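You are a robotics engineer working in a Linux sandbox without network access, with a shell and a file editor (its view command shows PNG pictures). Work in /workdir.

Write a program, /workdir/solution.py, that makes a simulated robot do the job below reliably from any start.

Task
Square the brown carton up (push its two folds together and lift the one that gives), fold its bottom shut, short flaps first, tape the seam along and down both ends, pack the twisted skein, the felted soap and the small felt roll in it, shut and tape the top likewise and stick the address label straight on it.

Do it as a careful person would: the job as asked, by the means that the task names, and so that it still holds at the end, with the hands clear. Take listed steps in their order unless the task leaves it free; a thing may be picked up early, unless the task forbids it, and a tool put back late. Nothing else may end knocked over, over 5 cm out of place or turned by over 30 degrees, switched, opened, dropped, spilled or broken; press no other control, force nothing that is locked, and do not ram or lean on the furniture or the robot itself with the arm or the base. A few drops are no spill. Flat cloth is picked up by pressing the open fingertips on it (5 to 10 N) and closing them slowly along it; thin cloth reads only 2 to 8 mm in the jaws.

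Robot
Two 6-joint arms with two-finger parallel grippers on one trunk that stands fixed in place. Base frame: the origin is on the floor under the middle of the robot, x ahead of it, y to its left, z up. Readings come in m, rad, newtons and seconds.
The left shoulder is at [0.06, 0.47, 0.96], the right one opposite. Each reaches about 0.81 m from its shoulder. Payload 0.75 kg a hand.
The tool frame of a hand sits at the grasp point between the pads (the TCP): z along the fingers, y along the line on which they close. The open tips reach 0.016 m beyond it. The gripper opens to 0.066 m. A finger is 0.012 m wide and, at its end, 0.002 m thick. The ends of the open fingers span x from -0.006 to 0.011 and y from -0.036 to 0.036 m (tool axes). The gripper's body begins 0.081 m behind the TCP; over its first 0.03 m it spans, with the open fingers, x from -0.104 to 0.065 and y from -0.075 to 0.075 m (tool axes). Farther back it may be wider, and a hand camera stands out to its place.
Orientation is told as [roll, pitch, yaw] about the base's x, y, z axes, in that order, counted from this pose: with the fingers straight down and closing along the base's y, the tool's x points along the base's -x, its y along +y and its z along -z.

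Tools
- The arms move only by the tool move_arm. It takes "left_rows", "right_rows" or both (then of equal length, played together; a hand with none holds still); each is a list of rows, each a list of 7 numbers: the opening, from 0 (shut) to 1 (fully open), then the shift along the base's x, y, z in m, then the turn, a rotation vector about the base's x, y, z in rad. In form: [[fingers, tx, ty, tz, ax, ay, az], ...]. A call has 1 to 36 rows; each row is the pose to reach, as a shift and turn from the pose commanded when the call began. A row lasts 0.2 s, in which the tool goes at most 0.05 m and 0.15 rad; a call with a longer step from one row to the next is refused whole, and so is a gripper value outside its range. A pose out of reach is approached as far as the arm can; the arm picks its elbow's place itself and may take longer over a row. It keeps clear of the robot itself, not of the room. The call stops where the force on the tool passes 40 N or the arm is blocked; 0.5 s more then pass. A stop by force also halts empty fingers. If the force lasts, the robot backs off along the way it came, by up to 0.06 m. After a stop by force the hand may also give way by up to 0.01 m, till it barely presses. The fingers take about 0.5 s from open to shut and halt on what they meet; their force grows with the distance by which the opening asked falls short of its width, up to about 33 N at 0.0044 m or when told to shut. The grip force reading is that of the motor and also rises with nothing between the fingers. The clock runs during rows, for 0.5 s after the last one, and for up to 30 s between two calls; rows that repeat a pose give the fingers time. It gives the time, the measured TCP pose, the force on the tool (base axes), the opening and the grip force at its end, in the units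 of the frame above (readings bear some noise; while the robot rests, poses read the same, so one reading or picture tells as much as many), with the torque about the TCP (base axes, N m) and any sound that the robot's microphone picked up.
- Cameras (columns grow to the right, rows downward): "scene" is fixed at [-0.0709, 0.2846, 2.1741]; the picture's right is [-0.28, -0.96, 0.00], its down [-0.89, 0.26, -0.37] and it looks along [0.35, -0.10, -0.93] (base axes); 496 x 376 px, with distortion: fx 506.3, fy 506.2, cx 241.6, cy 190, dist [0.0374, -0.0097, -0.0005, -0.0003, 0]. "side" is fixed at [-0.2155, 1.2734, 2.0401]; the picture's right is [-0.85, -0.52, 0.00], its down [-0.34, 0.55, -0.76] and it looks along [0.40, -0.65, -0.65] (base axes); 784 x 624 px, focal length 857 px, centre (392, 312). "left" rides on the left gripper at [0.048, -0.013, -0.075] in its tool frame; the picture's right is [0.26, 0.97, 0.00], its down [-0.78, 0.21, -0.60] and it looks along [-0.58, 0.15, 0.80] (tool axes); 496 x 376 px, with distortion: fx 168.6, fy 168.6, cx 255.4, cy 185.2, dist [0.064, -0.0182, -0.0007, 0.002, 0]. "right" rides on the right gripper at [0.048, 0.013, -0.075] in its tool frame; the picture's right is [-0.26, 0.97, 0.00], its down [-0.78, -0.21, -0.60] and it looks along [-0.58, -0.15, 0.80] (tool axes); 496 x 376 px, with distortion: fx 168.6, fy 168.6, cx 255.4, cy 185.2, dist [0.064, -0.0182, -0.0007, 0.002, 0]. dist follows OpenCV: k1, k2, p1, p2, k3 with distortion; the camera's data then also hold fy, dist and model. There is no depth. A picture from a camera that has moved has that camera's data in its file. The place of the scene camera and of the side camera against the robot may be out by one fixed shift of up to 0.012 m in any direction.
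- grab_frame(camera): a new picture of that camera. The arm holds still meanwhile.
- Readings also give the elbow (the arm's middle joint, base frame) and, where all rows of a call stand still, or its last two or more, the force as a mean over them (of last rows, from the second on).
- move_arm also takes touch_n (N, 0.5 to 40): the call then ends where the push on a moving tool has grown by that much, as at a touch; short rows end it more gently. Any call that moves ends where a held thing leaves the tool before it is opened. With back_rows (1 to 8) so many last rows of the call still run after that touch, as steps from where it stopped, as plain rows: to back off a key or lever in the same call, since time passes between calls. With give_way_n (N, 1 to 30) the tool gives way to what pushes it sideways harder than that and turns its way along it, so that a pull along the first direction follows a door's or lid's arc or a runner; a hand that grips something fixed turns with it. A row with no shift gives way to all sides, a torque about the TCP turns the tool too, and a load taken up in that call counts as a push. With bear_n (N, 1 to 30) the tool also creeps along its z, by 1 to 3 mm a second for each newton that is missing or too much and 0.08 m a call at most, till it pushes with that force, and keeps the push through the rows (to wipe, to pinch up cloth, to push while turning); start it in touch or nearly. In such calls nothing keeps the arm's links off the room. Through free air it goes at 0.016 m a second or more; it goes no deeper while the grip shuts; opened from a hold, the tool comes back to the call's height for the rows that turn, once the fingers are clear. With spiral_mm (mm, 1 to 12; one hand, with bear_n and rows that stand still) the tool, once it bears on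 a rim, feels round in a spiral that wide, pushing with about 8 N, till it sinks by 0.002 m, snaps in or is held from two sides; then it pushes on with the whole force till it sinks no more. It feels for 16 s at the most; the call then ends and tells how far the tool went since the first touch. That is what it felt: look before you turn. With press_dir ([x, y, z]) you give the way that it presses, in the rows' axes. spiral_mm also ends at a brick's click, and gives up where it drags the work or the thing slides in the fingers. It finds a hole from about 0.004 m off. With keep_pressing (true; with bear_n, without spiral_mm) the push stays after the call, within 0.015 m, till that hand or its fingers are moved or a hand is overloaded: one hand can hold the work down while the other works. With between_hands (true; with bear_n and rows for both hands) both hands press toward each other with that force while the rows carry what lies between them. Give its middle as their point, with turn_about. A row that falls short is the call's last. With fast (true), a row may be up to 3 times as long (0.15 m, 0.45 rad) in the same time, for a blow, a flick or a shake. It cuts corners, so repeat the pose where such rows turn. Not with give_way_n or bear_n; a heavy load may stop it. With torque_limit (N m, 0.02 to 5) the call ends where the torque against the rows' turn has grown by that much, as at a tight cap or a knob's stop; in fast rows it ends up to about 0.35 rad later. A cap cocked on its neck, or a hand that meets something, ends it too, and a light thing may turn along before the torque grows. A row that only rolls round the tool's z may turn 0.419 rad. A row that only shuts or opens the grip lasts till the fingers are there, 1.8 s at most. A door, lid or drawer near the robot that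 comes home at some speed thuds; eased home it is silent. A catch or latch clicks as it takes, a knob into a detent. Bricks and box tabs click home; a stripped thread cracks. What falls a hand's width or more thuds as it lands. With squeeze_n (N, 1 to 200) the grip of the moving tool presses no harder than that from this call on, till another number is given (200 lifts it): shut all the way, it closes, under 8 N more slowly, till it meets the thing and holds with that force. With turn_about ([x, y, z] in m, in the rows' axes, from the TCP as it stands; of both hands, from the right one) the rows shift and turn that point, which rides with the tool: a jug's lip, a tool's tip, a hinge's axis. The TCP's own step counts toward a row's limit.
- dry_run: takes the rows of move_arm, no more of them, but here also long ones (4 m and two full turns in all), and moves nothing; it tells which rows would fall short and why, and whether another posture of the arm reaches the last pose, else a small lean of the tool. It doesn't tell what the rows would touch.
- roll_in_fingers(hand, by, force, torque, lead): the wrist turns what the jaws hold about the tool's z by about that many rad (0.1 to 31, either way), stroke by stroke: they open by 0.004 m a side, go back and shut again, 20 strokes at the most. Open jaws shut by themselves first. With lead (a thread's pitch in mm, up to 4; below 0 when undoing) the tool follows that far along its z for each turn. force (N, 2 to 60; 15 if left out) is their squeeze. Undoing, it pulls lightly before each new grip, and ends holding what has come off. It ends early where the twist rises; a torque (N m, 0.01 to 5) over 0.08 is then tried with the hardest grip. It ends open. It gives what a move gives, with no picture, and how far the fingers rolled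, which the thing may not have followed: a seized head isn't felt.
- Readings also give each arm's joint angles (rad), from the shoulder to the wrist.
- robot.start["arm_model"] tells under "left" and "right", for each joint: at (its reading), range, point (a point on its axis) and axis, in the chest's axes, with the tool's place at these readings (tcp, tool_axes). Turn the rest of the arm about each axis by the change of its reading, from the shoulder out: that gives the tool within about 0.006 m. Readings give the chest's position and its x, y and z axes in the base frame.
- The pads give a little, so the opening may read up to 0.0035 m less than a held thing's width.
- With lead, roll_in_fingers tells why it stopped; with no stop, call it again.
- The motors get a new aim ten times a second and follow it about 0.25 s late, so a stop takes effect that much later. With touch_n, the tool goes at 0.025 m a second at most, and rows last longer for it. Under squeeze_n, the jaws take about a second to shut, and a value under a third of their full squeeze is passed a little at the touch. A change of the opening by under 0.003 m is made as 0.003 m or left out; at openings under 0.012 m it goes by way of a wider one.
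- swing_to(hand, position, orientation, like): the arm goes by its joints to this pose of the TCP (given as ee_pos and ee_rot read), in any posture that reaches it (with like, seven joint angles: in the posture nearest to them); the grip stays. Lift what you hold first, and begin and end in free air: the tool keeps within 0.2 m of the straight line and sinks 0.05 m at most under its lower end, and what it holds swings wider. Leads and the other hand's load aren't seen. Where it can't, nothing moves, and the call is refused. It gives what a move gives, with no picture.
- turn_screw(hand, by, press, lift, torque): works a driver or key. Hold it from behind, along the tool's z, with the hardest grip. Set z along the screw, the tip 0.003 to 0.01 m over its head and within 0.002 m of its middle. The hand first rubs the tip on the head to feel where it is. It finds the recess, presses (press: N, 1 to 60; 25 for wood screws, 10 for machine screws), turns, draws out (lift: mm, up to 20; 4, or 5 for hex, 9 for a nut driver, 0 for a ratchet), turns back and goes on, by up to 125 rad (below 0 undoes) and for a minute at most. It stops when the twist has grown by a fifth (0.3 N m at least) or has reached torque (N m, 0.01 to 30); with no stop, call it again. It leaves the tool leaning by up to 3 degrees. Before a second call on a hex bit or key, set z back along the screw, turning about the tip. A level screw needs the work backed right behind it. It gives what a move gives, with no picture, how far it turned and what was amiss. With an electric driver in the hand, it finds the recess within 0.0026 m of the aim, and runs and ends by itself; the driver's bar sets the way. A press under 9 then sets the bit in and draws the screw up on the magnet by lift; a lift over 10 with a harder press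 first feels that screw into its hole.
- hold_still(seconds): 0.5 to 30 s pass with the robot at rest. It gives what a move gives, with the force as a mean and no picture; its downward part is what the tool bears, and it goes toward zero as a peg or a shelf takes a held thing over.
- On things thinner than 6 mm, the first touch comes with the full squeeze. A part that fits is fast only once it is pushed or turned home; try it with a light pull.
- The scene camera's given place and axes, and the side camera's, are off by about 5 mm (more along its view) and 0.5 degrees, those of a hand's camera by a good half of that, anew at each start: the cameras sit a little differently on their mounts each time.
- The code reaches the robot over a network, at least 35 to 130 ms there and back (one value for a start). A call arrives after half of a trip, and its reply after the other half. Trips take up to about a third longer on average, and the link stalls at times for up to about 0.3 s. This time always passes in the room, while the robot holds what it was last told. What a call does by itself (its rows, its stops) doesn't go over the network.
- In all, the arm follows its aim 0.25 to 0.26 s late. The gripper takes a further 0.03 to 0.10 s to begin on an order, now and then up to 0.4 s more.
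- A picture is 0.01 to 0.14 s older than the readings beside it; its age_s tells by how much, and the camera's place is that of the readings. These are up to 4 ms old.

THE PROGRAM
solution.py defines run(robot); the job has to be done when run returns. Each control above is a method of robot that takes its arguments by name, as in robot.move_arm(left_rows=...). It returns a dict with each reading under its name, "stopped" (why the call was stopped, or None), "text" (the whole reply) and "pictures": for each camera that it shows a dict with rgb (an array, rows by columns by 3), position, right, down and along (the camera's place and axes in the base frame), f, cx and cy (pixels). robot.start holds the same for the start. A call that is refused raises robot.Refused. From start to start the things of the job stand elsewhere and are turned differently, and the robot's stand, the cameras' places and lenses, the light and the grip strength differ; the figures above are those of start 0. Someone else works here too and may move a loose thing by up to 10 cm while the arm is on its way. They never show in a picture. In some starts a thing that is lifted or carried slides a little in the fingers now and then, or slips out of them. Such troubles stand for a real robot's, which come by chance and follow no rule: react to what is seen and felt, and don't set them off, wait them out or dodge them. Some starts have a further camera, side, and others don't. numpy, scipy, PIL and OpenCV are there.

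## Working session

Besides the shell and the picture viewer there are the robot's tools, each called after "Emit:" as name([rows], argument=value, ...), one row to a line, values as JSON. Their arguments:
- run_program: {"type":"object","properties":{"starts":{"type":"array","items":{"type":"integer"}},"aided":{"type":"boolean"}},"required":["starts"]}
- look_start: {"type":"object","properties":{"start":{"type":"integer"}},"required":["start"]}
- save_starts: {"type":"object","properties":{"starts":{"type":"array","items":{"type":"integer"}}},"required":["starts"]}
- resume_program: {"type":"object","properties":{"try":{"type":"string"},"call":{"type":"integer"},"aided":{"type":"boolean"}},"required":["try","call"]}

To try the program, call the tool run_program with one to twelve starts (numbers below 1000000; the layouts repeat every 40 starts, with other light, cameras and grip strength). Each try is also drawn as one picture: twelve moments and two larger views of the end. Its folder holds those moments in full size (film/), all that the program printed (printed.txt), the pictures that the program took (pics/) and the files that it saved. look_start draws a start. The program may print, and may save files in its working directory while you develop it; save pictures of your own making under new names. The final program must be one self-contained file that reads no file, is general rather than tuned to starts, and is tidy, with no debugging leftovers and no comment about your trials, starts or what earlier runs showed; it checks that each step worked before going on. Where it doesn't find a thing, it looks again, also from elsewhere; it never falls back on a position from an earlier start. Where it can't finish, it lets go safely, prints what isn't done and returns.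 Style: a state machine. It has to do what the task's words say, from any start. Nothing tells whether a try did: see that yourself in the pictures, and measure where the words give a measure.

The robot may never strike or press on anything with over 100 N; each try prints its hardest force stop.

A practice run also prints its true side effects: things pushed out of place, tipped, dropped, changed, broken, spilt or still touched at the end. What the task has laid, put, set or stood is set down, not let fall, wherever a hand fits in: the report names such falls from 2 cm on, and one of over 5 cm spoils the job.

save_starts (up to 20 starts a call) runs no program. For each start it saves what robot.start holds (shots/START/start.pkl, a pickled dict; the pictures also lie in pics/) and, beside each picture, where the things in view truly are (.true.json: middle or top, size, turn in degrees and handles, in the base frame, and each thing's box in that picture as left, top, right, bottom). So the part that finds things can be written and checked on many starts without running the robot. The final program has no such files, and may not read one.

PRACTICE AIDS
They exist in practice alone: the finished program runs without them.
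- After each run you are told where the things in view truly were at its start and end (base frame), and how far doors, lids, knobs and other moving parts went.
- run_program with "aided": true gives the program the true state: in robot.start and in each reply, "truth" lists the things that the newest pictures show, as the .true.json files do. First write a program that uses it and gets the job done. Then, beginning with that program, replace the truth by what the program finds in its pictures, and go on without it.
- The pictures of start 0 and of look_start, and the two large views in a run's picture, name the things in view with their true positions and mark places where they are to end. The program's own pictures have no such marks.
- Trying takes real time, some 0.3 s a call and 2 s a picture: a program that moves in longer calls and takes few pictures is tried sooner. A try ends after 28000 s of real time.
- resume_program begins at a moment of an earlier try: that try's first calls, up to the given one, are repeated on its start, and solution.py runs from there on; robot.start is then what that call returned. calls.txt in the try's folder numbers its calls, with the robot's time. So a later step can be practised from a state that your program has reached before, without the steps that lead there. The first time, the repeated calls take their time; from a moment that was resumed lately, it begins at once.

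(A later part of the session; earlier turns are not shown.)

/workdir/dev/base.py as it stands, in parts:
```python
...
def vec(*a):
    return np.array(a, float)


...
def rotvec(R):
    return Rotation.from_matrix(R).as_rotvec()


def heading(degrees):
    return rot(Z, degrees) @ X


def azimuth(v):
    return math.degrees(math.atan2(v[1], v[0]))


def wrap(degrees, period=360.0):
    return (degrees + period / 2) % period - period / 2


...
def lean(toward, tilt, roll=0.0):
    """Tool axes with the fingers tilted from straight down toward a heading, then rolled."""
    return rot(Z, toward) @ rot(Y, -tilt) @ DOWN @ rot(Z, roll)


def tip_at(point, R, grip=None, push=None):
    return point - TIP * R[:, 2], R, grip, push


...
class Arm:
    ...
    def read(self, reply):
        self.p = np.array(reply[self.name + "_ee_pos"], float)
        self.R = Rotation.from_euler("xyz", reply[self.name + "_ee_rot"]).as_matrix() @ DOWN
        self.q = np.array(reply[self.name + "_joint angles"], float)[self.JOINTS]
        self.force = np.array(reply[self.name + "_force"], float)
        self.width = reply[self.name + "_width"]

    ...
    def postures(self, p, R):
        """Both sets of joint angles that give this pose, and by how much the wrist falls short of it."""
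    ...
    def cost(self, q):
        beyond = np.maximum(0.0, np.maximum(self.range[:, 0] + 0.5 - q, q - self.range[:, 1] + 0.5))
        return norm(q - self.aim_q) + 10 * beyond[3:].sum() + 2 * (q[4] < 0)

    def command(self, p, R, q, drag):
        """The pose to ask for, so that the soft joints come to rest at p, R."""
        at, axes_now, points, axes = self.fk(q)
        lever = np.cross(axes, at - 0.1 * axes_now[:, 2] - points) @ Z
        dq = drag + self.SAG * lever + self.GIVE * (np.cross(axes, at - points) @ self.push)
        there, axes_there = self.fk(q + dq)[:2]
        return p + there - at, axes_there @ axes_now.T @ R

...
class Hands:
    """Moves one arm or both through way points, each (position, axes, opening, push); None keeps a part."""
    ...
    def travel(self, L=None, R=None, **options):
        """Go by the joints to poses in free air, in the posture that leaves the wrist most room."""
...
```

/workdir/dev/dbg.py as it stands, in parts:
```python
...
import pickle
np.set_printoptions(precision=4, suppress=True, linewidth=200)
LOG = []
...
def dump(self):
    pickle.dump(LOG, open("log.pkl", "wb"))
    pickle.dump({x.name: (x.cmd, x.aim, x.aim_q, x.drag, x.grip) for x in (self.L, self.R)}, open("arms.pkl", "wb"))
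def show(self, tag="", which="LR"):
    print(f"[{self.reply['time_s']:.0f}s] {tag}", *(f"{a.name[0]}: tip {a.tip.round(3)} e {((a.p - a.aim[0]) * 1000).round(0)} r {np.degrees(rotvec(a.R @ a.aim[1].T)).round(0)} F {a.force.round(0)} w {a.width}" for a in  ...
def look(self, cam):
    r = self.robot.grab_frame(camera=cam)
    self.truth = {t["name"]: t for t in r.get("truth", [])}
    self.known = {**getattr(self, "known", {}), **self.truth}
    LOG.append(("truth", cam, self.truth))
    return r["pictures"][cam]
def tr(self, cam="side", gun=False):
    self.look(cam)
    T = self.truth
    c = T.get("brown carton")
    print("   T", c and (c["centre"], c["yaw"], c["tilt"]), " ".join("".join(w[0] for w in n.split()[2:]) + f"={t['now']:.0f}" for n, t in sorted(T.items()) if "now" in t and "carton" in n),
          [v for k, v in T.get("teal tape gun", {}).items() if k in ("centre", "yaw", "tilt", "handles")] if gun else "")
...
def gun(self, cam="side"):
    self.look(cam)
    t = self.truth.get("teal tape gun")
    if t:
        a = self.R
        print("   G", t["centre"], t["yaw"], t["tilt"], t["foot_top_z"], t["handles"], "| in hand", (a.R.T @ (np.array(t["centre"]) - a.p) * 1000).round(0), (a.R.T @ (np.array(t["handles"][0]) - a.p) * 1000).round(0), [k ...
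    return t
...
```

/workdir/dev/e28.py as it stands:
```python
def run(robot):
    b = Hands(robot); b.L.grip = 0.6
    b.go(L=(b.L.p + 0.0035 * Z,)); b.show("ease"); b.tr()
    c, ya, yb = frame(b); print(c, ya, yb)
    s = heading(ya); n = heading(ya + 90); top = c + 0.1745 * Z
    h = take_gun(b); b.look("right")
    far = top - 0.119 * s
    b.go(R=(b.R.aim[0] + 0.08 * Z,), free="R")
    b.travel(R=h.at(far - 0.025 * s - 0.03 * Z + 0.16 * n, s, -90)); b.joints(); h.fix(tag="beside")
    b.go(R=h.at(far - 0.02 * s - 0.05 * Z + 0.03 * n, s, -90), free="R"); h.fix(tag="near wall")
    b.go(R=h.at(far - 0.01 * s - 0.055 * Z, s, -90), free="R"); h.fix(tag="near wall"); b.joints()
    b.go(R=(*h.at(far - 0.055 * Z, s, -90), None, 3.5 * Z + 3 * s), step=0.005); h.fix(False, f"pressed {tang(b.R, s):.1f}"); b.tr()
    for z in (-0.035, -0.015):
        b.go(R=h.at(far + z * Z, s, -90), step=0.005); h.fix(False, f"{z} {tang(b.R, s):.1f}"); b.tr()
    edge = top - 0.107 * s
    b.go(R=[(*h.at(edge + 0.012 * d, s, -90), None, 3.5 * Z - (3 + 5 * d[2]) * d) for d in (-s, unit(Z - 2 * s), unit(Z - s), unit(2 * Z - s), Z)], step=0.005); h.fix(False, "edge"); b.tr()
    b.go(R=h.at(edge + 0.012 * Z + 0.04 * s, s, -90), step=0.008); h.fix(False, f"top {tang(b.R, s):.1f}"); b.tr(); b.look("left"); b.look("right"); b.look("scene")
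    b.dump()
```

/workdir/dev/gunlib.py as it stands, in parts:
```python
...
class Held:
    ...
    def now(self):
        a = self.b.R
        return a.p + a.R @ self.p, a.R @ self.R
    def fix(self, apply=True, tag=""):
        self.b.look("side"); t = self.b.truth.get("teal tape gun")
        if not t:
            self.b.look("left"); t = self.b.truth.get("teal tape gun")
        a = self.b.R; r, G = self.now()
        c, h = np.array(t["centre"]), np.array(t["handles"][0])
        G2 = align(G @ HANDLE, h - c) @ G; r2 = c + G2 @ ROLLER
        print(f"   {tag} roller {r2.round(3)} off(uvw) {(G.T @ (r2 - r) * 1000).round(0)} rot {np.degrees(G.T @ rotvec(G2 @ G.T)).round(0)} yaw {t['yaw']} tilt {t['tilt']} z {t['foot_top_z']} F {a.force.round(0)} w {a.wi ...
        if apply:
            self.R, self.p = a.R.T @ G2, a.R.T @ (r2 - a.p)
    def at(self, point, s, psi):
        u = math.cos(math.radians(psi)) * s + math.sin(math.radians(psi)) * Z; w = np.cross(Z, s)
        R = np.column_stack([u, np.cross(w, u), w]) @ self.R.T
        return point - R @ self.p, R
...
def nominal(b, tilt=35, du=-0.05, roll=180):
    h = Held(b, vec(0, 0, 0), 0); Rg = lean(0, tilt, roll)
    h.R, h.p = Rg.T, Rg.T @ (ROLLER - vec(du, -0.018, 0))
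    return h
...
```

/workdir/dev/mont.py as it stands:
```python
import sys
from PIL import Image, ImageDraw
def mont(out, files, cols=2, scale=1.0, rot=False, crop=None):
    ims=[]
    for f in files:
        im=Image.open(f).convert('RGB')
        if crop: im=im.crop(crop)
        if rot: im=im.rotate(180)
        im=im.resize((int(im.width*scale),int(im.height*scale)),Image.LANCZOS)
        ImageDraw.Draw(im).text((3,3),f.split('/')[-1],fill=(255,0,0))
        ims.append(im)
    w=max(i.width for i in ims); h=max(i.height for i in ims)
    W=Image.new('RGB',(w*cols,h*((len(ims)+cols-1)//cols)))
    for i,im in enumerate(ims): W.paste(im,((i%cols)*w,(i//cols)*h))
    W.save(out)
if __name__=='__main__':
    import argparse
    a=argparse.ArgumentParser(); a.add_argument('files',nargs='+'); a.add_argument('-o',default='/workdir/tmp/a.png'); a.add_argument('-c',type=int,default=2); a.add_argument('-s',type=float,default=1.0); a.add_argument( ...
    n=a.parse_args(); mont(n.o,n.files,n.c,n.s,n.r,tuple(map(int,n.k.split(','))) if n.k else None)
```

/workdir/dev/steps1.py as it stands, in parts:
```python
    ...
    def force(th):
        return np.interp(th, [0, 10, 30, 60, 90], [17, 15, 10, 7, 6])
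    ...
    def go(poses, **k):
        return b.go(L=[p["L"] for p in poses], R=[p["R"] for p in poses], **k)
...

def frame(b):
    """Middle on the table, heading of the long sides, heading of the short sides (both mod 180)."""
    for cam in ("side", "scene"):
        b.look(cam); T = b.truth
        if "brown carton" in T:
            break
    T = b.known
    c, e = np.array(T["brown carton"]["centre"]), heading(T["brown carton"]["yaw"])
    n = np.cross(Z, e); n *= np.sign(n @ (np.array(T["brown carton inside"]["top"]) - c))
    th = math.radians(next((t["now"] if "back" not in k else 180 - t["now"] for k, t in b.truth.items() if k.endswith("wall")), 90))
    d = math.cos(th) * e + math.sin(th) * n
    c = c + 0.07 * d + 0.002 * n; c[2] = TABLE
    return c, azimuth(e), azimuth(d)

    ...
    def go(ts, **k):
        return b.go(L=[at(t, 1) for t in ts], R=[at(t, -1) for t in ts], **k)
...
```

Emit:
resume_program(try="045_start2", call=145, aided=true)

```text
start 2: the program crashed; ended at 181 s after 6 calls; force stops 0; side effects: order back bottom is still touched; order front bottom is still touched; picture: runs/046_start2/film.png
truly, at the start (base frame, m): brown carton middle [0.379, 0.138, 0.742], turned -82.0 degrees; twisted skein middle [0.294, 0.369, 0.758], turned -112.0 degrees; brown carton inside top [0.335, 0.132, 0.813], turned -82.0 degrees; felted soap middle [0.41, 0.369, 0.756], turned 144.0 degrees; small felt roll middle [0.496, 0.365, 0.759], turned -94.0 degrees; address label middle [0.541, -0.487, 0.815], turned -92.0 degrees; brown carton back bottom flap middle [0.312, -0.013, 0.751], turned to 0.0 degrees (shut 90.0, open 0.0); brown carton back wall middle [0.398, -0.001, 0.751], turned to 178.0 degrees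 (shut 90.0, open 0.0); leaflet middle [0.634, 0.27, 0.887], turned -90.0 degrees; brown carton left wall middle [0.374, 0.172, 0.748], turned to 2.0 degrees (shut 90.0, open 0.0); brown carton left top flap middle [0.456, 0.184, 0.748], turned to 0.0 degrees (shut 90.0, open 0.0); brown carton front bottom flap middle [0.293, 0.126, 0.742], turned to 0.0 degrees (shut 90.0, open 0.0); brown carton left bottom flap middle [0.292, 0.161, 0.748], turned to 0.0 degrees (shut 90.0, open 0.0); brown carton back top flap middle [0.483, 0.011, 0.751], turned to 0.0 degrees (shut 90.0, open 0.0); brown carton front top flap middle [0.464, 0.149, 0.742], turned to 0.0 degrees (shut 90.0, open 0.0); teal tape gun middle [0.481, -0.309, 0.769], turned -6.0 degrees
truly, at the end (base frame, m): brown carton middle [0.403, 0.081, 0.861], turned 155.0 degrees; twisted skein middle [0.294, 0.369, 0.758], turned -112.0 degrees; brown carton inside top [0.373, 0.015, 0.906], turned 155.0 degrees; felted soap middle [0.41, 0.369, 0.756], turned 144.0 degrees; small felt roll middle [0.496, 0.365, 0.759], turned -94.0 degrees; address label middle [0.541, -0.487, 0.815], turned -92.0 degrees; brown carton right bottom flap middle [0.304, 0.045, 0.899], turned to 104.5 degrees (shut 90.0, open 0.0); brown carton right wall middle [0.273, 0.061, 0.861], turned to 87.2 degrees (shut 90.0, open 0.0); brown carton back bottom flap middle [0.352, -0.015, 0.912], turned to 90.7 degrees (shut 90.0, open 0.0); brown carton front bottom flap middle [0.388, 0.048, 0.912], turned to 90.4 degrees (shut 90.0, open 0.0); brown carton back wall middle [0.337, -0.047, 0.861], turned to 92.8 degrees (shut 90.0, open 0.0); brown carton left bottom flap middle [0.436, -0.012, 0.906], turned to 93.9 degrees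 (shut 90.0, open 0.0); brown carton right top flap middle [0.273, 0.061, 0.779], turned to 0.0 degrees (shut 90.0, open 0.0); brown carton front top flap middle [0.403, 0.08, 0.775], turned to 0.5 degrees (shut 90.0, open 0.0); brown carton back top flap middle [0.338, -0.047, 0.775], turned to 1.0 degrees (shut 90.0, open 0.0); brown carton left top flap middle [0.467, -0.028, 0.779], turned to -0.0 degrees (shut 90.0, open 0.0)
truly, parts that move: brown carton back bottom flap turns from 90 (shut) to 0 (open) degrees: 0 at the start, 0 to 90.8 on the way, 90.7 at the end; brown carton back wall turns from 90 (shut) to 0 (open) degrees: 178 at the start, 91.4 to 178 on the way, 92.8 at the end; brown carton left wall turns from 90 (shut) to 0 (open) degrees: 2 at the start, 2 to 2 on the way, 2 at the end; brown carton left top flap turns from 90 (shut) to 0 (open) degrees: 0 at the start, 0 to 0 on the way, -0 at the end; brown carton front bottom flap turns from 90 (shut) to 0 (open) degrees: 0 at the start, 0 to 90.5 on the way, 90.4 at the end; brown carton left bottom flap turns from 90 (shut) to 0 (open) degrees: 0 at the start, 0 to 93.9 on the way, 93.9 at the end; brown carton back top flap turns from 90 (shut) to 0 (open) degrees: 0 at the start, -1.2 to 9.1 on the way, 1 at the end; brown carton front top flap turns from 90 (shut) to 0 (open) degrees: 0 at the start, -1.8 to 2.7 on the way, 0.5 at the end
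[181s] ease l: tip [0.307 0.043 0.919] e [ 1.  3. -3.] r [ 0.  0. -0.] F [ 2. -2. 19.] w 0.0389 r: tip [ 0.342 -0.09   0.967] e [-0. -0. -0.] r [-0. -0.  0.] F [ 5.  6. -2.] w 0.066
   T ([0.403, 0.081, 0.861], 155.0, 90) bbf=91 btf=1 bw=93 fbf=90 ftf=0 lbf=94 ltf=-0 rbf=104 rtf=0 rw=87 
[0.3695 0.0173 0.74  ] 155.0 -117.8
Traceback (most recent call last):
  File "solution.py", line 563, in run
    h = take_gun(b); b.look("right")
  File "solution.py", line 353, in take_gun
    t = b.gun() or b.gun("scene") or b.gun("right"); g = np.array(t["centre"]); yaw = t["yaw"]
                                                                  ~^^^^^^^^^^
TypeError: 'NoneType' object is not subscriptable
```

```bash
cd /workdir/dev; python3 - <<'E'
s=open('gunlib.py').read()
s=s.replace('or b.gun("right"); g','or b.gun("right") or dict(centre=[0.481, -0.309, 0.769], yaw=-6); g')
open('gunlib.py','w').write(s)
s=open('e28.py').read()
s=s.replace('''    b.go(L=(b.L.p + 0.0035 * Z,)); b.show("ease"); b.tr()\n''','')
open('e28.py','w').write(s)
E
tail -7 ../runs/046_start2/calls.txt | head -2; cat base.py dbg.py gunlib.py steps1.py e28.py > ../solution.py
```

```text
145 180.0 s move_arm
146 180.8 s move_arm
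```

Emit:
resume_program(try="046_start2", call=146, aided=true)

```text
start 2: the program ran to its end; ended at 217 s after 35 calls; force stops 0; side effects: order back bottom is still touched; order front bottom is still touched; order gun is still touched; picture: runs/047_start2/film.png
truly, at the start (base frame, m): brown carton middle [0.379, 0.138, 0.742], turned -82.0 degrees; twisted skein middle [0.294, 0.369, 0.758], turned -112.0 degrees; brown carton inside top [0.335, 0.132, 0.813], turned -82.0 degrees; felted soap middle [0.41, 0.369, 0.756], turned 144.0 degrees; small felt roll middle [0.496, 0.365, 0.759], turned -94.0 degrees; address label middle [0.541, -0.487, 0.815], turned -92.0 degrees; brown carton back bottom flap middle [0.312, -0.013, 0.751], turned to 0.0 degrees (shut 90.0, open 0.0); brown carton back wall middle [0.398, -0.001, 0.751], turned to 178.0 degrees (shut 90.0, open 0.0); leaflet middle [0.634, 0.27, 0.887], turned -90.0 degrees; brown carton left wall middle [0.374, 0.172, 0.748], turned to 2.0 degrees (shut 90.0, open 0.0); brown carton left top flap middle [0.456, 0.184, 0.748], turned to 0.0 degrees (shut 90.0, open 0.0); brown carton front bottom flap middle [0.293, 0.126, 0.742], turned to 0.0 degrees (shut 90.0, open 0.0); brown carton left bottom flap middle [0.292, 0.161, 0.748], turned to 0.0 degrees (shut 90.0, open 0.0); brown carton back top flap middle [0.483, 0.011, 0.751], turned to 0.0 degrees (shut 90.0, open 0.0); brown carton front top flap middle [0.464, 0.149, 0.742], turned to 0.0 degrees (shut 90.0, open 0.0); teal tape gun middle [0.481, -0.309, 0.769], turned -6.0 degrees
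truly, at the end (base frame, m): brown carton middle [0.403, 0.081, 0.861], turned 155.0 degrees; twisted skein middle [0.294, 0.369, 0.758], turned -112.0 degrees; brown carton inside top [0.373, 0.016, 0.906], turned 155.0 degrees; felted soap middle [0.41, 0.369, 0.756], turned 144.0 degrees; small felt roll middle [0.496, 0.365, 0.759], turned -94.0 degrees; address label middle [0.541, -0.487, 0.815], turned -92.0 degrees; brown carton right bottom flap middle [0.304, 0.046, 0.899], turned to 104.5 degrees (shut 90.0, open 0.0); brown carton right wall middle [0.273, 0.061, 0.861], turned to 87.3 degrees (shut 90.0, open 0.0); teal tape gun middle [0.508, -0.054, 1.047], turned -42.0 degrees; brown carton back bottom flap middle [0.352, -0.015, 0.912], turned to 90.7 degrees (shut 90.0, open 0.0); brown carton front bottom flap middle [0.388, 0.048, 0.912], turned to 90.4 degrees (shut 90.0, open 0.0); brown carton back wall middle [0.337, -0.047, 0.861], turned to 92.7 degrees (shut 90.0, open 0.0); brown carton left bottom flap middle [0.436, -0.011, 0.906], turned to 93.9 degrees (shut 90.0, open 0.0); brown carton right top flap middle [0.273, 0.062, 0.779], turned to 0.0 degrees (shut 90.0, open 0.0); brown carton back top flap middle [0.338, -0.047, 0.775], turned to 0.8 degrees (shut 90.0, open 0.0); brown carton left wall middle [0.467, -0.028, 0.861], turned to 87.3 degrees (shut 90.0, open 0.0)
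truly, parts that move: brown carton back bottom flap turns from 90 (shut) to 0 (open) degrees: 0 at the start, 0 to 90.7 on the way, 90.7 at the end; brown carton back wall turns from 90 (shut) to 0 (open) degrees: 178 at the start, 92.7 to 178 on the way, 92.7 at the end; brown carton left wall turns from 90 (shut) to 0 (open) degrees: 2 at the start, 2 to 87.3 on the way, 87.3 at the end; brown carton left top flap turns from 90 (shut) to 0 (open) degrees: 0 at the start, 0 to 0 on the way, 0 at the end; brown carton front bottom flap turns from 90 (shut) to 0 (open) degrees: 0 at the start, 0 to 90.5 on the way, 90.4 at the end; brown carton left bottom flap turns from 90 (shut) to 0 (open) degrees: 0 at the start, 0 to 93.9 on the way, 93.9 at the end; brown carton back top flap turns from 90 (shut) to 0 (open) degrees: 0 at the start, 0 to 3.4 on the way, 0.8 at the end; brown carton front top flap turns from 90 (shut) to 0 (open) degrees: 0 at the start, 0 to 0 on the way, 0 at the end
[0.3695 0.0173 0.74  ] 155.0 -117.8
   G [0.481, -0.309, 0.769] -6.0 0 [0.74, 0.798] [[0.386, -0.316, 0.769]] | in hand [-214. -242.   54.] [-130. -274.   22.] ['teal tape gun']
   q [ 1.22  0.24  1.82 -0.66  0.72  1.18] [ 0.56  0.06  2.24 -0.86  0.49 -1.77]
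   lifted roller [ 0.616 -0.353  0.832] off(uvw) [  2.  18. -50.] rot [-3. 17.  3.] yaw -2.0 tilt 18 z [0.795, 0.951] F [ 0.  1. -9.] w 0.0217 []
   q [ 1.22  0.24  1.82 -0.66  0.72  1.18] [ 0.46  0.08  1.53  0.45  1.05 -0.72]
   beside roller [ 0.423 -0.18   0.881] off(uvw) [  6. -11.  -7.] rot [-0.  1.  1.] yaw -27.0 tilt 90 z [0.869, 1.178] F [-8. -3. -7.] w 0.0217 []
   near wall roller [ 0.483 -0.07   0.868] off(uvw) [-1.  0. -1.] rot [-0.  0.  0.] yaw 11.0 tilt 90 z [0.856, 1.164] F [-10.  -8.  -9.] w 0.0217 []
   near wall roller [ 0.482 -0.034  0.862] off(uvw) [-1. -3. -1.] rot [ 0. -0. -1.] yaw 71.0 tilt 91 z [0.849, 1.157] F [-11.  -8.  -8.] w 0.0217 []
   q [ 1.22  0.24  1.82 -0.66  0.72  1.18] [ 0.65  0.59  0.83  0.32  1.16 -0.43]
   pressed -4.0 roller [ 0.48  -0.033  0.851] off(uvw) [ 0.  2. -1.] rot [-0.  0.  1.] yaw -28.0 tilt 90 z [0.839, 1.149] F [16. 10.  0.] w 0.0217 []
   T ([0.403, 0.081, 0.861], 155.0, 90) bbf=91 btf=1 bw=93 fbf=90 lbf=94 lw=87 rbf=104 rtf=0 rw=87 
   -0.035 -1.4 roller [ 0.48  -0.032  0.877] off(uvw) [ 0.  2. -1.] rot [-0.  0.  1.] yaw -7.0 tilt 91 z [0.865, 1.176] F [-8. -9. -9.] w 0.0217 []
   T ([0.403, 0.081, 0.861], 155.0, 90) bbf=91 btf=1 bw=93 fbf=90 lbf=94 lw=87 rbf=104 rtf=0 rw=87 
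   -0.015 -1.3 roller [ 0.479 -0.032  0.901] off(uvw) [-1.  1.  1.] rot [ 0. -0.  0.] yaw 1.0 tilt 91 z [0.887, 1.198] F [-10. -11. -10.] w 0.0217 []
   T ([0.403, 0.081, 0.861], 155.0, 90) bbf=91 btf=1 bw=93 fbf=90 lbf=94 lw=87 rbf=104 rtf=0 rw=87 
  TEXT heard: rip
   edge roller [ 0.476 -0.039  0.907] off(uvw) [-0.  2. -0.] rot [-0.  0.  0.] yaw -72.0 tilt 89 z [0.894, 1.205] F [12.  9.  2.] w 0.0217 []
   T ([0.403, 0.081, 0.861], 155.0, 90) bbf=91 btf=1 bw=93 fbf=90 lbf=94 lw=87 rbf=104 rtf=0 rw=87 
  TEXT heard: rip
   top -6.5 roller [ 0.474 -0.045  0.901] off(uvw) [ 1. 12. -2.] rot [-0.  1.  3.] yaw -42.0 tilt 88 z [0.886, 1.207] F [19. 10.  3.] w 0.0219 []
   T ([0.403, 0.081, 0.861], 155.0, 90) bbf=91 btf=1 bw=93 fbf=90 lbf=94 lw=87 rbf=104 rtf=0 rw=87
```

```bash
cd /workdir; tail -22 runs/047_start2/calls.txt | tr '\n' ';'; P=runs/047_start2/pics; ls $P | grep png | tr '\n' ' '; python3 dev/mont.py -c 2 $(ls $P/*right.png | tail -2) $(ls $P/*left.png | tail -1) $(ls $P/*scene.png | tail -1) -o tmp/m0.png;  python3 dev/mont.py -c 1 tmp/m0.png $(ls $P/*side.png | tail -1)
```

```text
160 206.3 s move_arm;161 206.4 s grab_frame;162 207.4 s move_arm;163 207.4 s grab_frame;164 208.6 s move_arm;165 208.6 s grab_frame;166 208.7 s grab_frame;167 210.1 s move_arm;168 210.2 s grab_frame;169 210.4 s grab_frame;170 211.8 s move_arm;171 211.9 s grab_frame;172 212.0 s grab_frame;173 214.4 s move_arm;174 214.5 s grab_frame;175 214.6 s grab_frame;176 216.2 s move_arm;177 216.2 s grab_frame;178 216.3 s grab_frame;179 216.4 s grab_frame;180 216.5 s grab_frame;181 216.6 s grab_frame;183_side.png 184_side.png 192_side.png 193_right.png 197_side.png 199_side.png 201_side.png 203_side.png 204_side.png 207_side.png 208_side.png 210_side.png 211_side.png 213_side.png 214_side.png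 216_side.png 217_side.png 218_left.png 219_right.png 220_scene.png 
```

View /workdir/tmp/a.png

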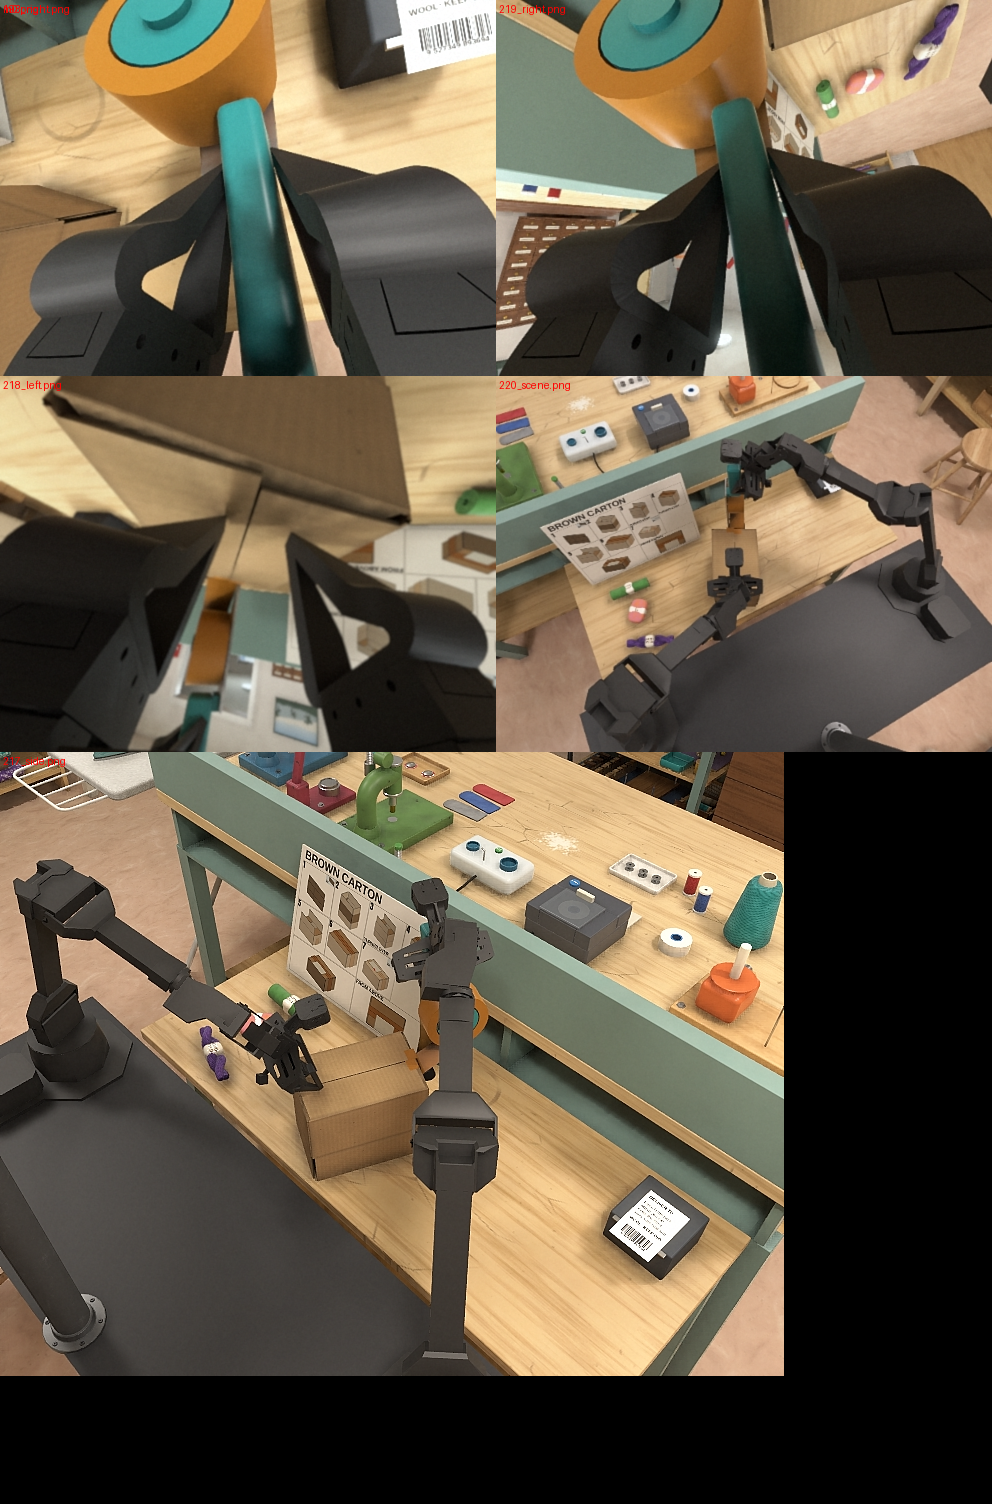

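```bash
cd /workdir; P=runs/047_start2/pics; python3 dev/mont.py -s 5 -c 2 -k 370,260,470,360 $P/208_side.png $P/211_side.png $P/214_side.png $P/217_side.png
```

```text
(no output)
```

View /workdir/tmp/a.png

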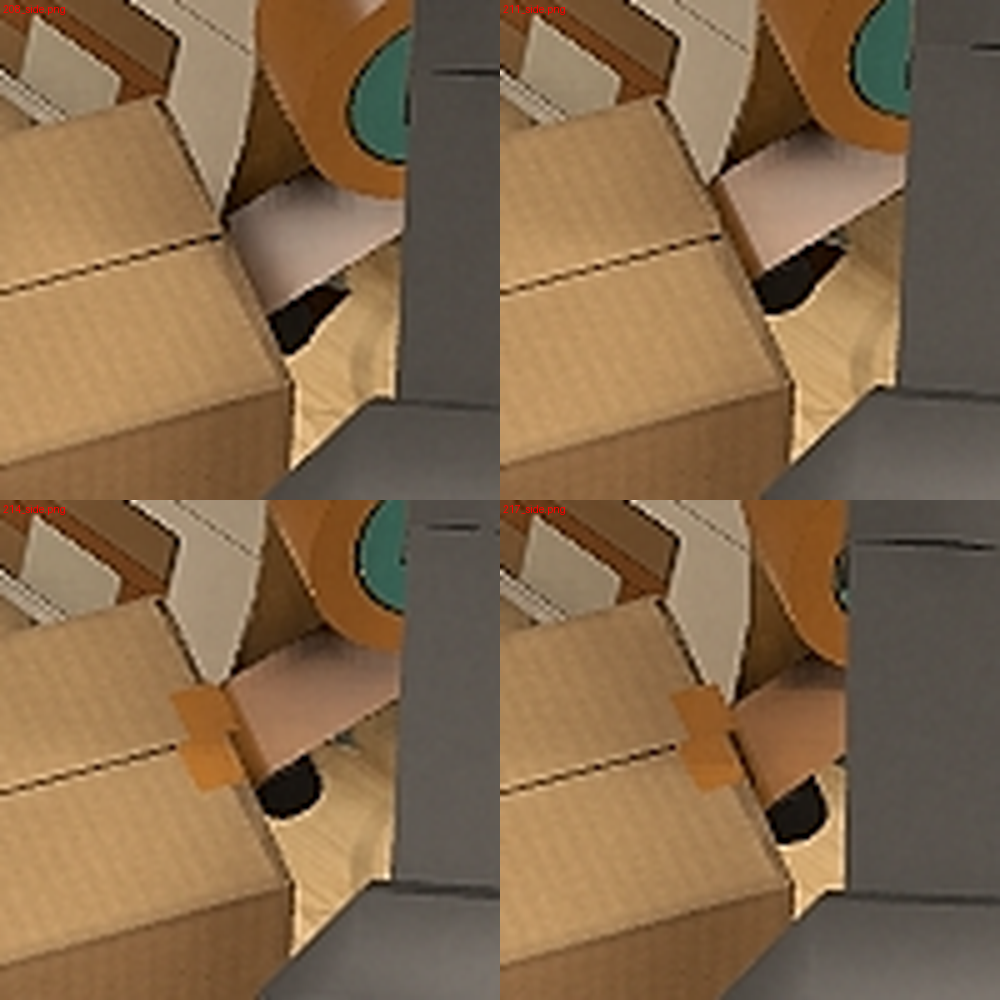

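```bash
cd /workdir/dev; cat >> steps1.py <<'E'

def steady(b, key, w, n, r=0.04, press=12):
    arm = getattr(b, key)
    R = min((lean(azimuth(n), 45, s) for s in (90, -90)), key=lambda R: arm.cost(min(arm.postures(w, R)[0], key=arm.cost)))
    up = R[:, 1] * np.sign(R[2, 1]); p = w + r * n + 0.002 * Z - 0.034 * up
    b.travel(**{key: tip_at(p + 0.04 * Z - 0.02 * n, R, 1)})
    b.go(**{key: tip_at(p + 0.015 * Z, R)}, free=key)
    b.go(**{key: tip_at(p, R, 1, -press * Z)}, step=0.006)
E
python3 - <<'E'
s=open('gunlib.py').read()
s=s.replace('''        print(f"   {tag} roller {r2.round(3)} off(uvw) {(G.T @ (r2 - r) * 1000).round(0)} rot {np.degrees(G.T @ rotvec(G2 @ G.T)).round(0)} yaw {t['yaw']} tilt {t['tilt']} z {t['foot_top_z']} F {a.force.round(0)} w {a.width}", [k for k in self.b.truth if "tape" in k and "gun" not in k])''',
'''        box = ""
        if "brown carton" in self.b.truth:
            cc, ya, _ = frame(self.b, False); s = heading(ya); fl = [round(v["now"]) for k, v in sorted(self.b.truth.items()) if k.endswith(("back bottom flap", "front bottom flap"))]
            box = f"s,n,z {(1000 * vec((r2 - cc) @ s, (r2 - cc) @ heading(ya + 90), r2[2] - 0.9145)).round(0)} psi {wrap(math.degrees(math.atan2(G2[2, 0], G2[:, 0] @ s)) + 180) - 180:.0f} box {cc[:2].round(3)} {ya} {fl}"
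        print(f"   {tag} {box} off {(G.T @ (r2 - r) * 1000).round(0)} F {a.force.round(0)}")''')
open('gunlib.py','w').write(s)
s=open('steps1.py').read()
s=s.replace('def frame(b):','def frame(b, fresh=True):').replace('for cam in ("side", "scene"):\n        b.look','for cam in ("side", "scene") if fresh else ():\n        b.look')
open('steps1.py','w').write(s)
s=open('dbg.py').read()
s=s.replace("np.set_printoptions(precision=4, suppress=True, linewidth=200)","np.set_printoptions(precision=4, suppress=True, linewidth=200)")
open('dbg.py','w').write(s)
E
cat > e29.py <<'E'
def run(robot):
    b = Hands(robot); b.L.grip = 0.6; b.R.grip = 0
    c, ya, yb = frame(b)
    s = heading(ya); n = heading(ya + 90); top = c + 0.1745 * Z
    h = nominal(b, 52); h.fix()
    edge = top - 0.107 * s
    b.R.push = 3.5 * Z + 2 * s
    b.R.cmd = b.R.command(b.R.p, b.R.R, b.R.q, b.R.drag)
    b.go(R=h.at(edge - 0.012 * s + 0.002 * Z, s, -90), step=0.005); h.fix(False, "a")
    b.go(R=h.at(edge - 0.008 * s + 0.015 * Z, s, -90), step=0.005); h.fix(False, "b")
    b.go(R=(*h.at(edge + 0.012 * s + 0.013 * Z, s, -90), None, 0 * Z), step=0.005); h.fix(False, "c")
    b.go(R=(*h.at(edge + 0.04 * s + 0.012 * Z, s, -90), None, -4 * Z), step=0.008); h.fix(True, "d")
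    b.go(R=h.at(top + 0.012 * Z - 0.01 * s, s, -90), step=0.01); h.fix(True, "mid")
    b.go(L=(b.L.p + 0.05 * Z - 0.06 * n, None, 1), free="L"); h.fix(False, "left off")
    steady(b, "L", top - 0.07 * n - 0.02 * s, n); h.fix(False, "steady")
    for x, psi in ((0.02, -100), (0.05, -115), (0.08, -135), (0.10, -150)):
        b.go(R=h.at(top + 0.012 * Z + x * s, s, psi), step=0.01); h.fix(True, f"{x}")
    edge = top + 0.107 * s
    b.go(R=(*h.at(edge + 0.015 * s + 0.006 * Z, s, -155), None, 1 * Z), step=0.005); h.fix(True, "e")
    b.go(R=(*h.at(edge + 0.012 * s - 0.015 * Z, s, -160), None, 3.5 * Z - 3 * s), step=0.005); h.fix(True, "f")
    for z in (-0.035, -0.055):
        b.go(R=h.at(edge + 0.012 * s + z * Z, s, -160), step=0.006); h.fix(False, f"{z}")
    b.joints(); b.look("scene")
    b.dump()
E
cat base.py dbg.py gunlib.py steps1.py e29.py > ../solution.py
```

```text
(no output)
```

Emit:
resume_program(try="047_start2", call=170, aided=true)

```text
start 2: the program ran to its end; ended at 243 s after 35 calls; force stops 1, the hardest at 46 N; side effects: order front bottom is still touched; order gun is still touched; picture: runs/048_start2/film.png
truly, at the start (base frame, m): brown carton middle [0.379, 0.138, 0.742], turned -82.0 degrees; twisted skein middle [0.294, 0.369, 0.758], turned -112.0 degrees; brown carton inside top [0.335, 0.132, 0.813], turned -82.0 degrees; felted soap middle [0.41, 0.369, 0.756], turned 144.0 degrees; small felt roll middle [0.496, 0.365, 0.759], turned -94.0 degrees; address label middle [0.541, -0.487, 0.815], turned -92.0 degrees; brown carton back bottom flap middle [0.312, -0.013, 0.751], turned to 0.0 degrees (shut 90.0, open 0.0); brown carton back wall middle [0.398, -0.001, 0.751], turned to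 178.0 degrees (shut 90.0, open 0.0); leaflet middle [0.634, 0.27, 0.887], turned -90.0 degrees; brown carton left wall middle [0.374, 0.172, 0.748], turned to 2.0 degrees (shut 90.0, open 0.0); brown carton left top flap middle [0.456, 0.184, 0.748], turned to 0.0 degrees (shut 90.0, open 0.0); brown carton front bottom flap middle [0.293, 0.126, 0.742], turned to 0.0 degrees (shut 90.0, open 0.0); brown carton left bottom flap middle [0.292, 0.161, 0.748], turned to 0.0 degrees (shut 90.0, open 0.0); brown carton back top flap middle [0.483, 0.011, 0.751], turned to 0.0 degrees (shut 90.0, open 0.0); brown carton front top flap middle [0.464, 0.149, 0.742], turned to 0.0 degrees (shut 90.0, open 0.0); teal tape gun middle [0.481, -0.309, 0.769], turned -6.0 degrees
truly, at the end (base frame, m): brown carton middle [0.453, 0.104, 0.861], turned 108.0 degrees; twisted skein middle [0.294, 0.369, 0.758], turned -112.0 degrees; felted soap middle [0.41, 0.369, 0.756], turned 144.0 degrees; small felt roll middle [0.496, 0.365, 0.759], turned -94.0 degrees; address label middle [0.541, -0.487, 0.815], turned -92.0 degrees; brown carton front bottom flap middle [0.419, 0.093, 0.912], turned to 90.4 degrees (shut 90.0, open 0.0); brown carton left bottom flap middle [0.406, 0.018, 0.906], turned to 93.0 degrees (shut 90.0, open 0.0); teal tape gun middle [0.186, 0.104, 0.932], turned -31.0 degrees; brown carton back bottom flap middle [0.341, 0.075, 0.933], turned to 53.4 degrees (shut 90.0, open 0.0); brown carton right bottom flap middle [0.36, 0.154, 0.899], turned to 104.3 degrees (shut 90.0, open 0.0); brown carton left wall middle [0.416, -0.017, 0.861], turned to 87.2 degrees (shut 90.0, open 0.0); brown carton back wall middle [0.314, 0.066, 0.861], turned to 92.8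 degrees (shut 90.0, open 0.0); brown carton right wall middle [0.35, 0.187, 0.861], turned to 87.2 degrees (shut 90.0, open 0.0); brown carton left top flap middle [0.416, -0.017, 0.779], turned to 0.0 degrees (shut 90.0, open 0.0); brown carton back top flap middle [0.314, 0.066, 0.775], turned to 0.4 degrees (shut 90.0, open 0.0); brown carton right top flap middle [0.351, 0.187, 0.779], turned to -0.0 degrees (shut 90.0, open 0.0)
truly, parts that move: brown carton back bottom flap turns from 90 (shut) to 0 (open) degrees: 0 at the start, 0 to 90.7 on the way, 53.4 at the end; brown carton back wall turns from 90 (shut) to 0 (open) degrees: 178 at the start, 92.1 to 178 on the way, 92.8 at the end; brown carton left wall turns from 90 (shut) to 0 (open) degrees: 2 at the start, 2 to 87.9 on the way, 87.2 at the end; brown carton left top flap turns from 90 (shut) to 0 (open) degrees: 0 at the start, 0 to 0 on the way, 0 at the end; brown carton front bottom flap turns from 90 (shut) to 0 (open) degrees: 0 at the start, 0 to 90.5 on the way, 90.4 at the end; brown carton left bottom flap turns from 90 (shut) to 0 (open) degrees: 0 at the start, 0 to 93.9 on the way, 93 at the end; brown carton back top flap turns from 90 (shut) to 0 (open) degrees: 0 at the start, -0.3 to 3.4 on the way, 0.4 at the end; brown carton front top flap turns from 90 (shut) to 0 (open) degrees: 0 at the start, 0 to 0 on the way, 0 at the end
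    s,n,z [-120.   -7.  -14.] psi -91 box [0.37  0.017] 155.0 [91, 90] off [ 9.  9. -7.] F [-10. -11. -12.]
   a s,n,z [-120.   -1.   -1.] psi -90 box [0.37  0.017] 155.0 [91, 90] off [ 1.  0. -1.] F [-8. -8. -9.]
  REACH right short by 0.006 going to [ 0.502 -0.05   1.125] q [ 0.66  0.69  0.43  0.32  1.47 -0.39]
   b s,n,z [-115.    1.    4.] psi -90 box [0.37  0.017] 155.0 [91, 90] off [ 1.  0. -1.] F [10.  5. -2.]
  TEXT heard: rip
   c s,n,z [-115.    4.    2.] psi -90 box [0.37  0.017] 155.0 [91, 90] off [ 1. -2. -2.] F [9. 3. 1.]
  TEXT heard: rip
   d s,n,z [-119.   14.  -19.] psi -95 box [0.37  0.017] 155.0 [91, 90] off [ 3. 13. -1.] F [20.  9.  2.]
   mid s,n,z [-119.   16.  -17.] psi -102 box [0.365 0.013] 154.0 [91, 90] off [ 2. 23.  5.] F [19.  4. -0.]
  TEXT heard: rip
   left off s,n,z [-122.   30.  -15.] psi -90 box [0.312 0.107] 134.0 [67, 56] off [ -3. -26.   3.] F [10.  9. -1.]
  STOP stopped in row 2 (left hand): the force on the tool passed its limit at 46 N (the readings are from after the stop); the commanded pose is now the measured one
   steady s,n,z [-124.   64.   -4.] psi -103 box [0.383 0.084] 108.0 [53, 90] off [-13. -30.  53.] F [ 4.  2. -1.]
   0.02 s,n,z [-97. 113. -10.] psi -110 box [0.381 0.084] 107.0 [53, 90] off [-21. -30.  70.] F [ 9. 12.  0.]
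   0.05 s,n,z [-59.  98. -23.] psi -117 box [0.384 0.085] 108.0 [53, 90] off [-9. -1. 27.] F [ 3.  9. -1.]
   0.08 s,n,z [-20.  96. -27.] psi -124 box [0.384 0.085] 108.0 [53, 90] off [-7. -5. -0.] F [ 0.  0. -1.]
   0.1 s,n,z [-13. 103. -23.] psi -141 box [0.384 0.085] 108.0 [53, 90] off [-3.  6. -1.] F [ 1. -7. -4.]
   e s,n,z [  5. 118. -25.] psi -145 box [0.384 0.085] 108.0 [53, 90] off [-1. -0. -0.] F [ 2. -8. -3.]
   f s,n,z [ -6. 105. -42.] psi -151 box [0.384 0.085] 108.0 [53, 90] off [-1.  0. -0.] F [ 1. -2. -3.]
   -0.035 s,n,z [ -3. 106. -62.] psi -151 box [0.384 0.085] 108.0 [53, 90] off [-1. -2.  1.] F [-0.  0.  0.]
   -0.055 s,n,z [ -3. 106. -82.] psi -151 box [0.384 0.085] 108.0 [53, 90] off [-2. -2.  1.] F [-1.  1. -1.]
   q [ 0.54  0.57  1.33  0.87  1.23 -0.18] [ 1.68  0.64  1.57 -1.69  0.9   0.9 ]
```

```bash
cd /workdir/dev; cat > e29.py <<'E'
def run(robot):
    b = Hands(robot); b.L.grip = 0.6; b.R.grip = 0
    c, ya, yb = frame(b)
    s = heading(ya); n = heading(ya + 90); top = c + 0.1745 * Z
    h = nominal(b, 52); h.fix()
    edge = top - 0.107 * s
    b.R.cmd, b.R.aim, b.R.aim_q, b.R.drag, b.R.push = STATE
    b.R.cmd = b.R.command(b.R.p, b.R.R, b.R.q, b.R.drag)
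    b.go(R=(*h.at(edge - 0.012 * s - 0.055 * Z, s, -95), None, 3.5 * Z + 3 * s), step=0.005); h.fix(False, "pressed")
    b.go(R=h.at(edge - 0.012 * s - 0.03 * Z, s, -100), step=0.005); h.fix(True, "-30")
    b.go(R=h.at(edge - 0.012 * s - 0.01 * Z, s, -108), step=0.005); h.fix(False, "-10")
    b.go(R=h.at(edge - 0.012 * s + 0.002 * Z, s, -114), step=0.005); h.fix(False, "a")
    b.go(R=h.at(edge - 0.008 * s + 0.015 * Z, s, -118), step=0.005); h.fix(False, "b")
    b.go(R=(*h.at(edge + 0.012 * s + 0.014 * Z, s, -120), None, 3.5 * Z), step=0.005); h.fix(False, "c")
    if (h.now()[0] - edge) @ s < 0.002:
        return
    b.go(R=(*h.at(edge + 0.04 * s + 0.012 * Z, s, -120), None, -3 * Z), step=0.008); h.fix(True, "d")
    b.go(R=h.at(top + 0.012 * Z - 0.03 * s, s, -110), step=0.01); h.fix(True, "mid")
    b.go(L=(b.L.p + 0.04 * Z - 0.08 * n, None, 1), free="L"); h.fix(False, "left off")
    steady(b, "L", top - 0.07 * n - 0.02 * s, n); h.fix(False, "steady")
    for x, psi in ((0.0, -110), (0.03, -115), (0.06, -125), (0.08, -135), (0.10, -150)):
        b.go(R=h.at(top + 0.012 * Z + x * s, s, psi), step=0.01); h.fix(True, f"{x}")
    edge = top + 0.107 * s
    b.go(R=(*h.at(edge + 0.015 * s + 0.006 * Z, s, -155), None, 1 * Z), step=0.005); h.fix(True, "e")
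    b.go(R=(*h.at(edge + 0.012 * s - 0.015 * Z, s, -160), None, 3.5 * Z - 3 * s), step=0.005); h.fix(True, "f")
    for z in (-0.035, -0.055):
        b.go(R=h.at(edge + 0.012 * s + z * Z, s, -160), step=0.006); h.fix(False, f"{z}")
    b.joints(); b.look("scene")
    b.dump()
E
sed -i '/= STATE/c\    b.R.push = 3.5 * Z' e29.py
cat base.py dbg.py gunlib.py steps1.py e29.py > ../solution.py
```

```text
(no output)
```

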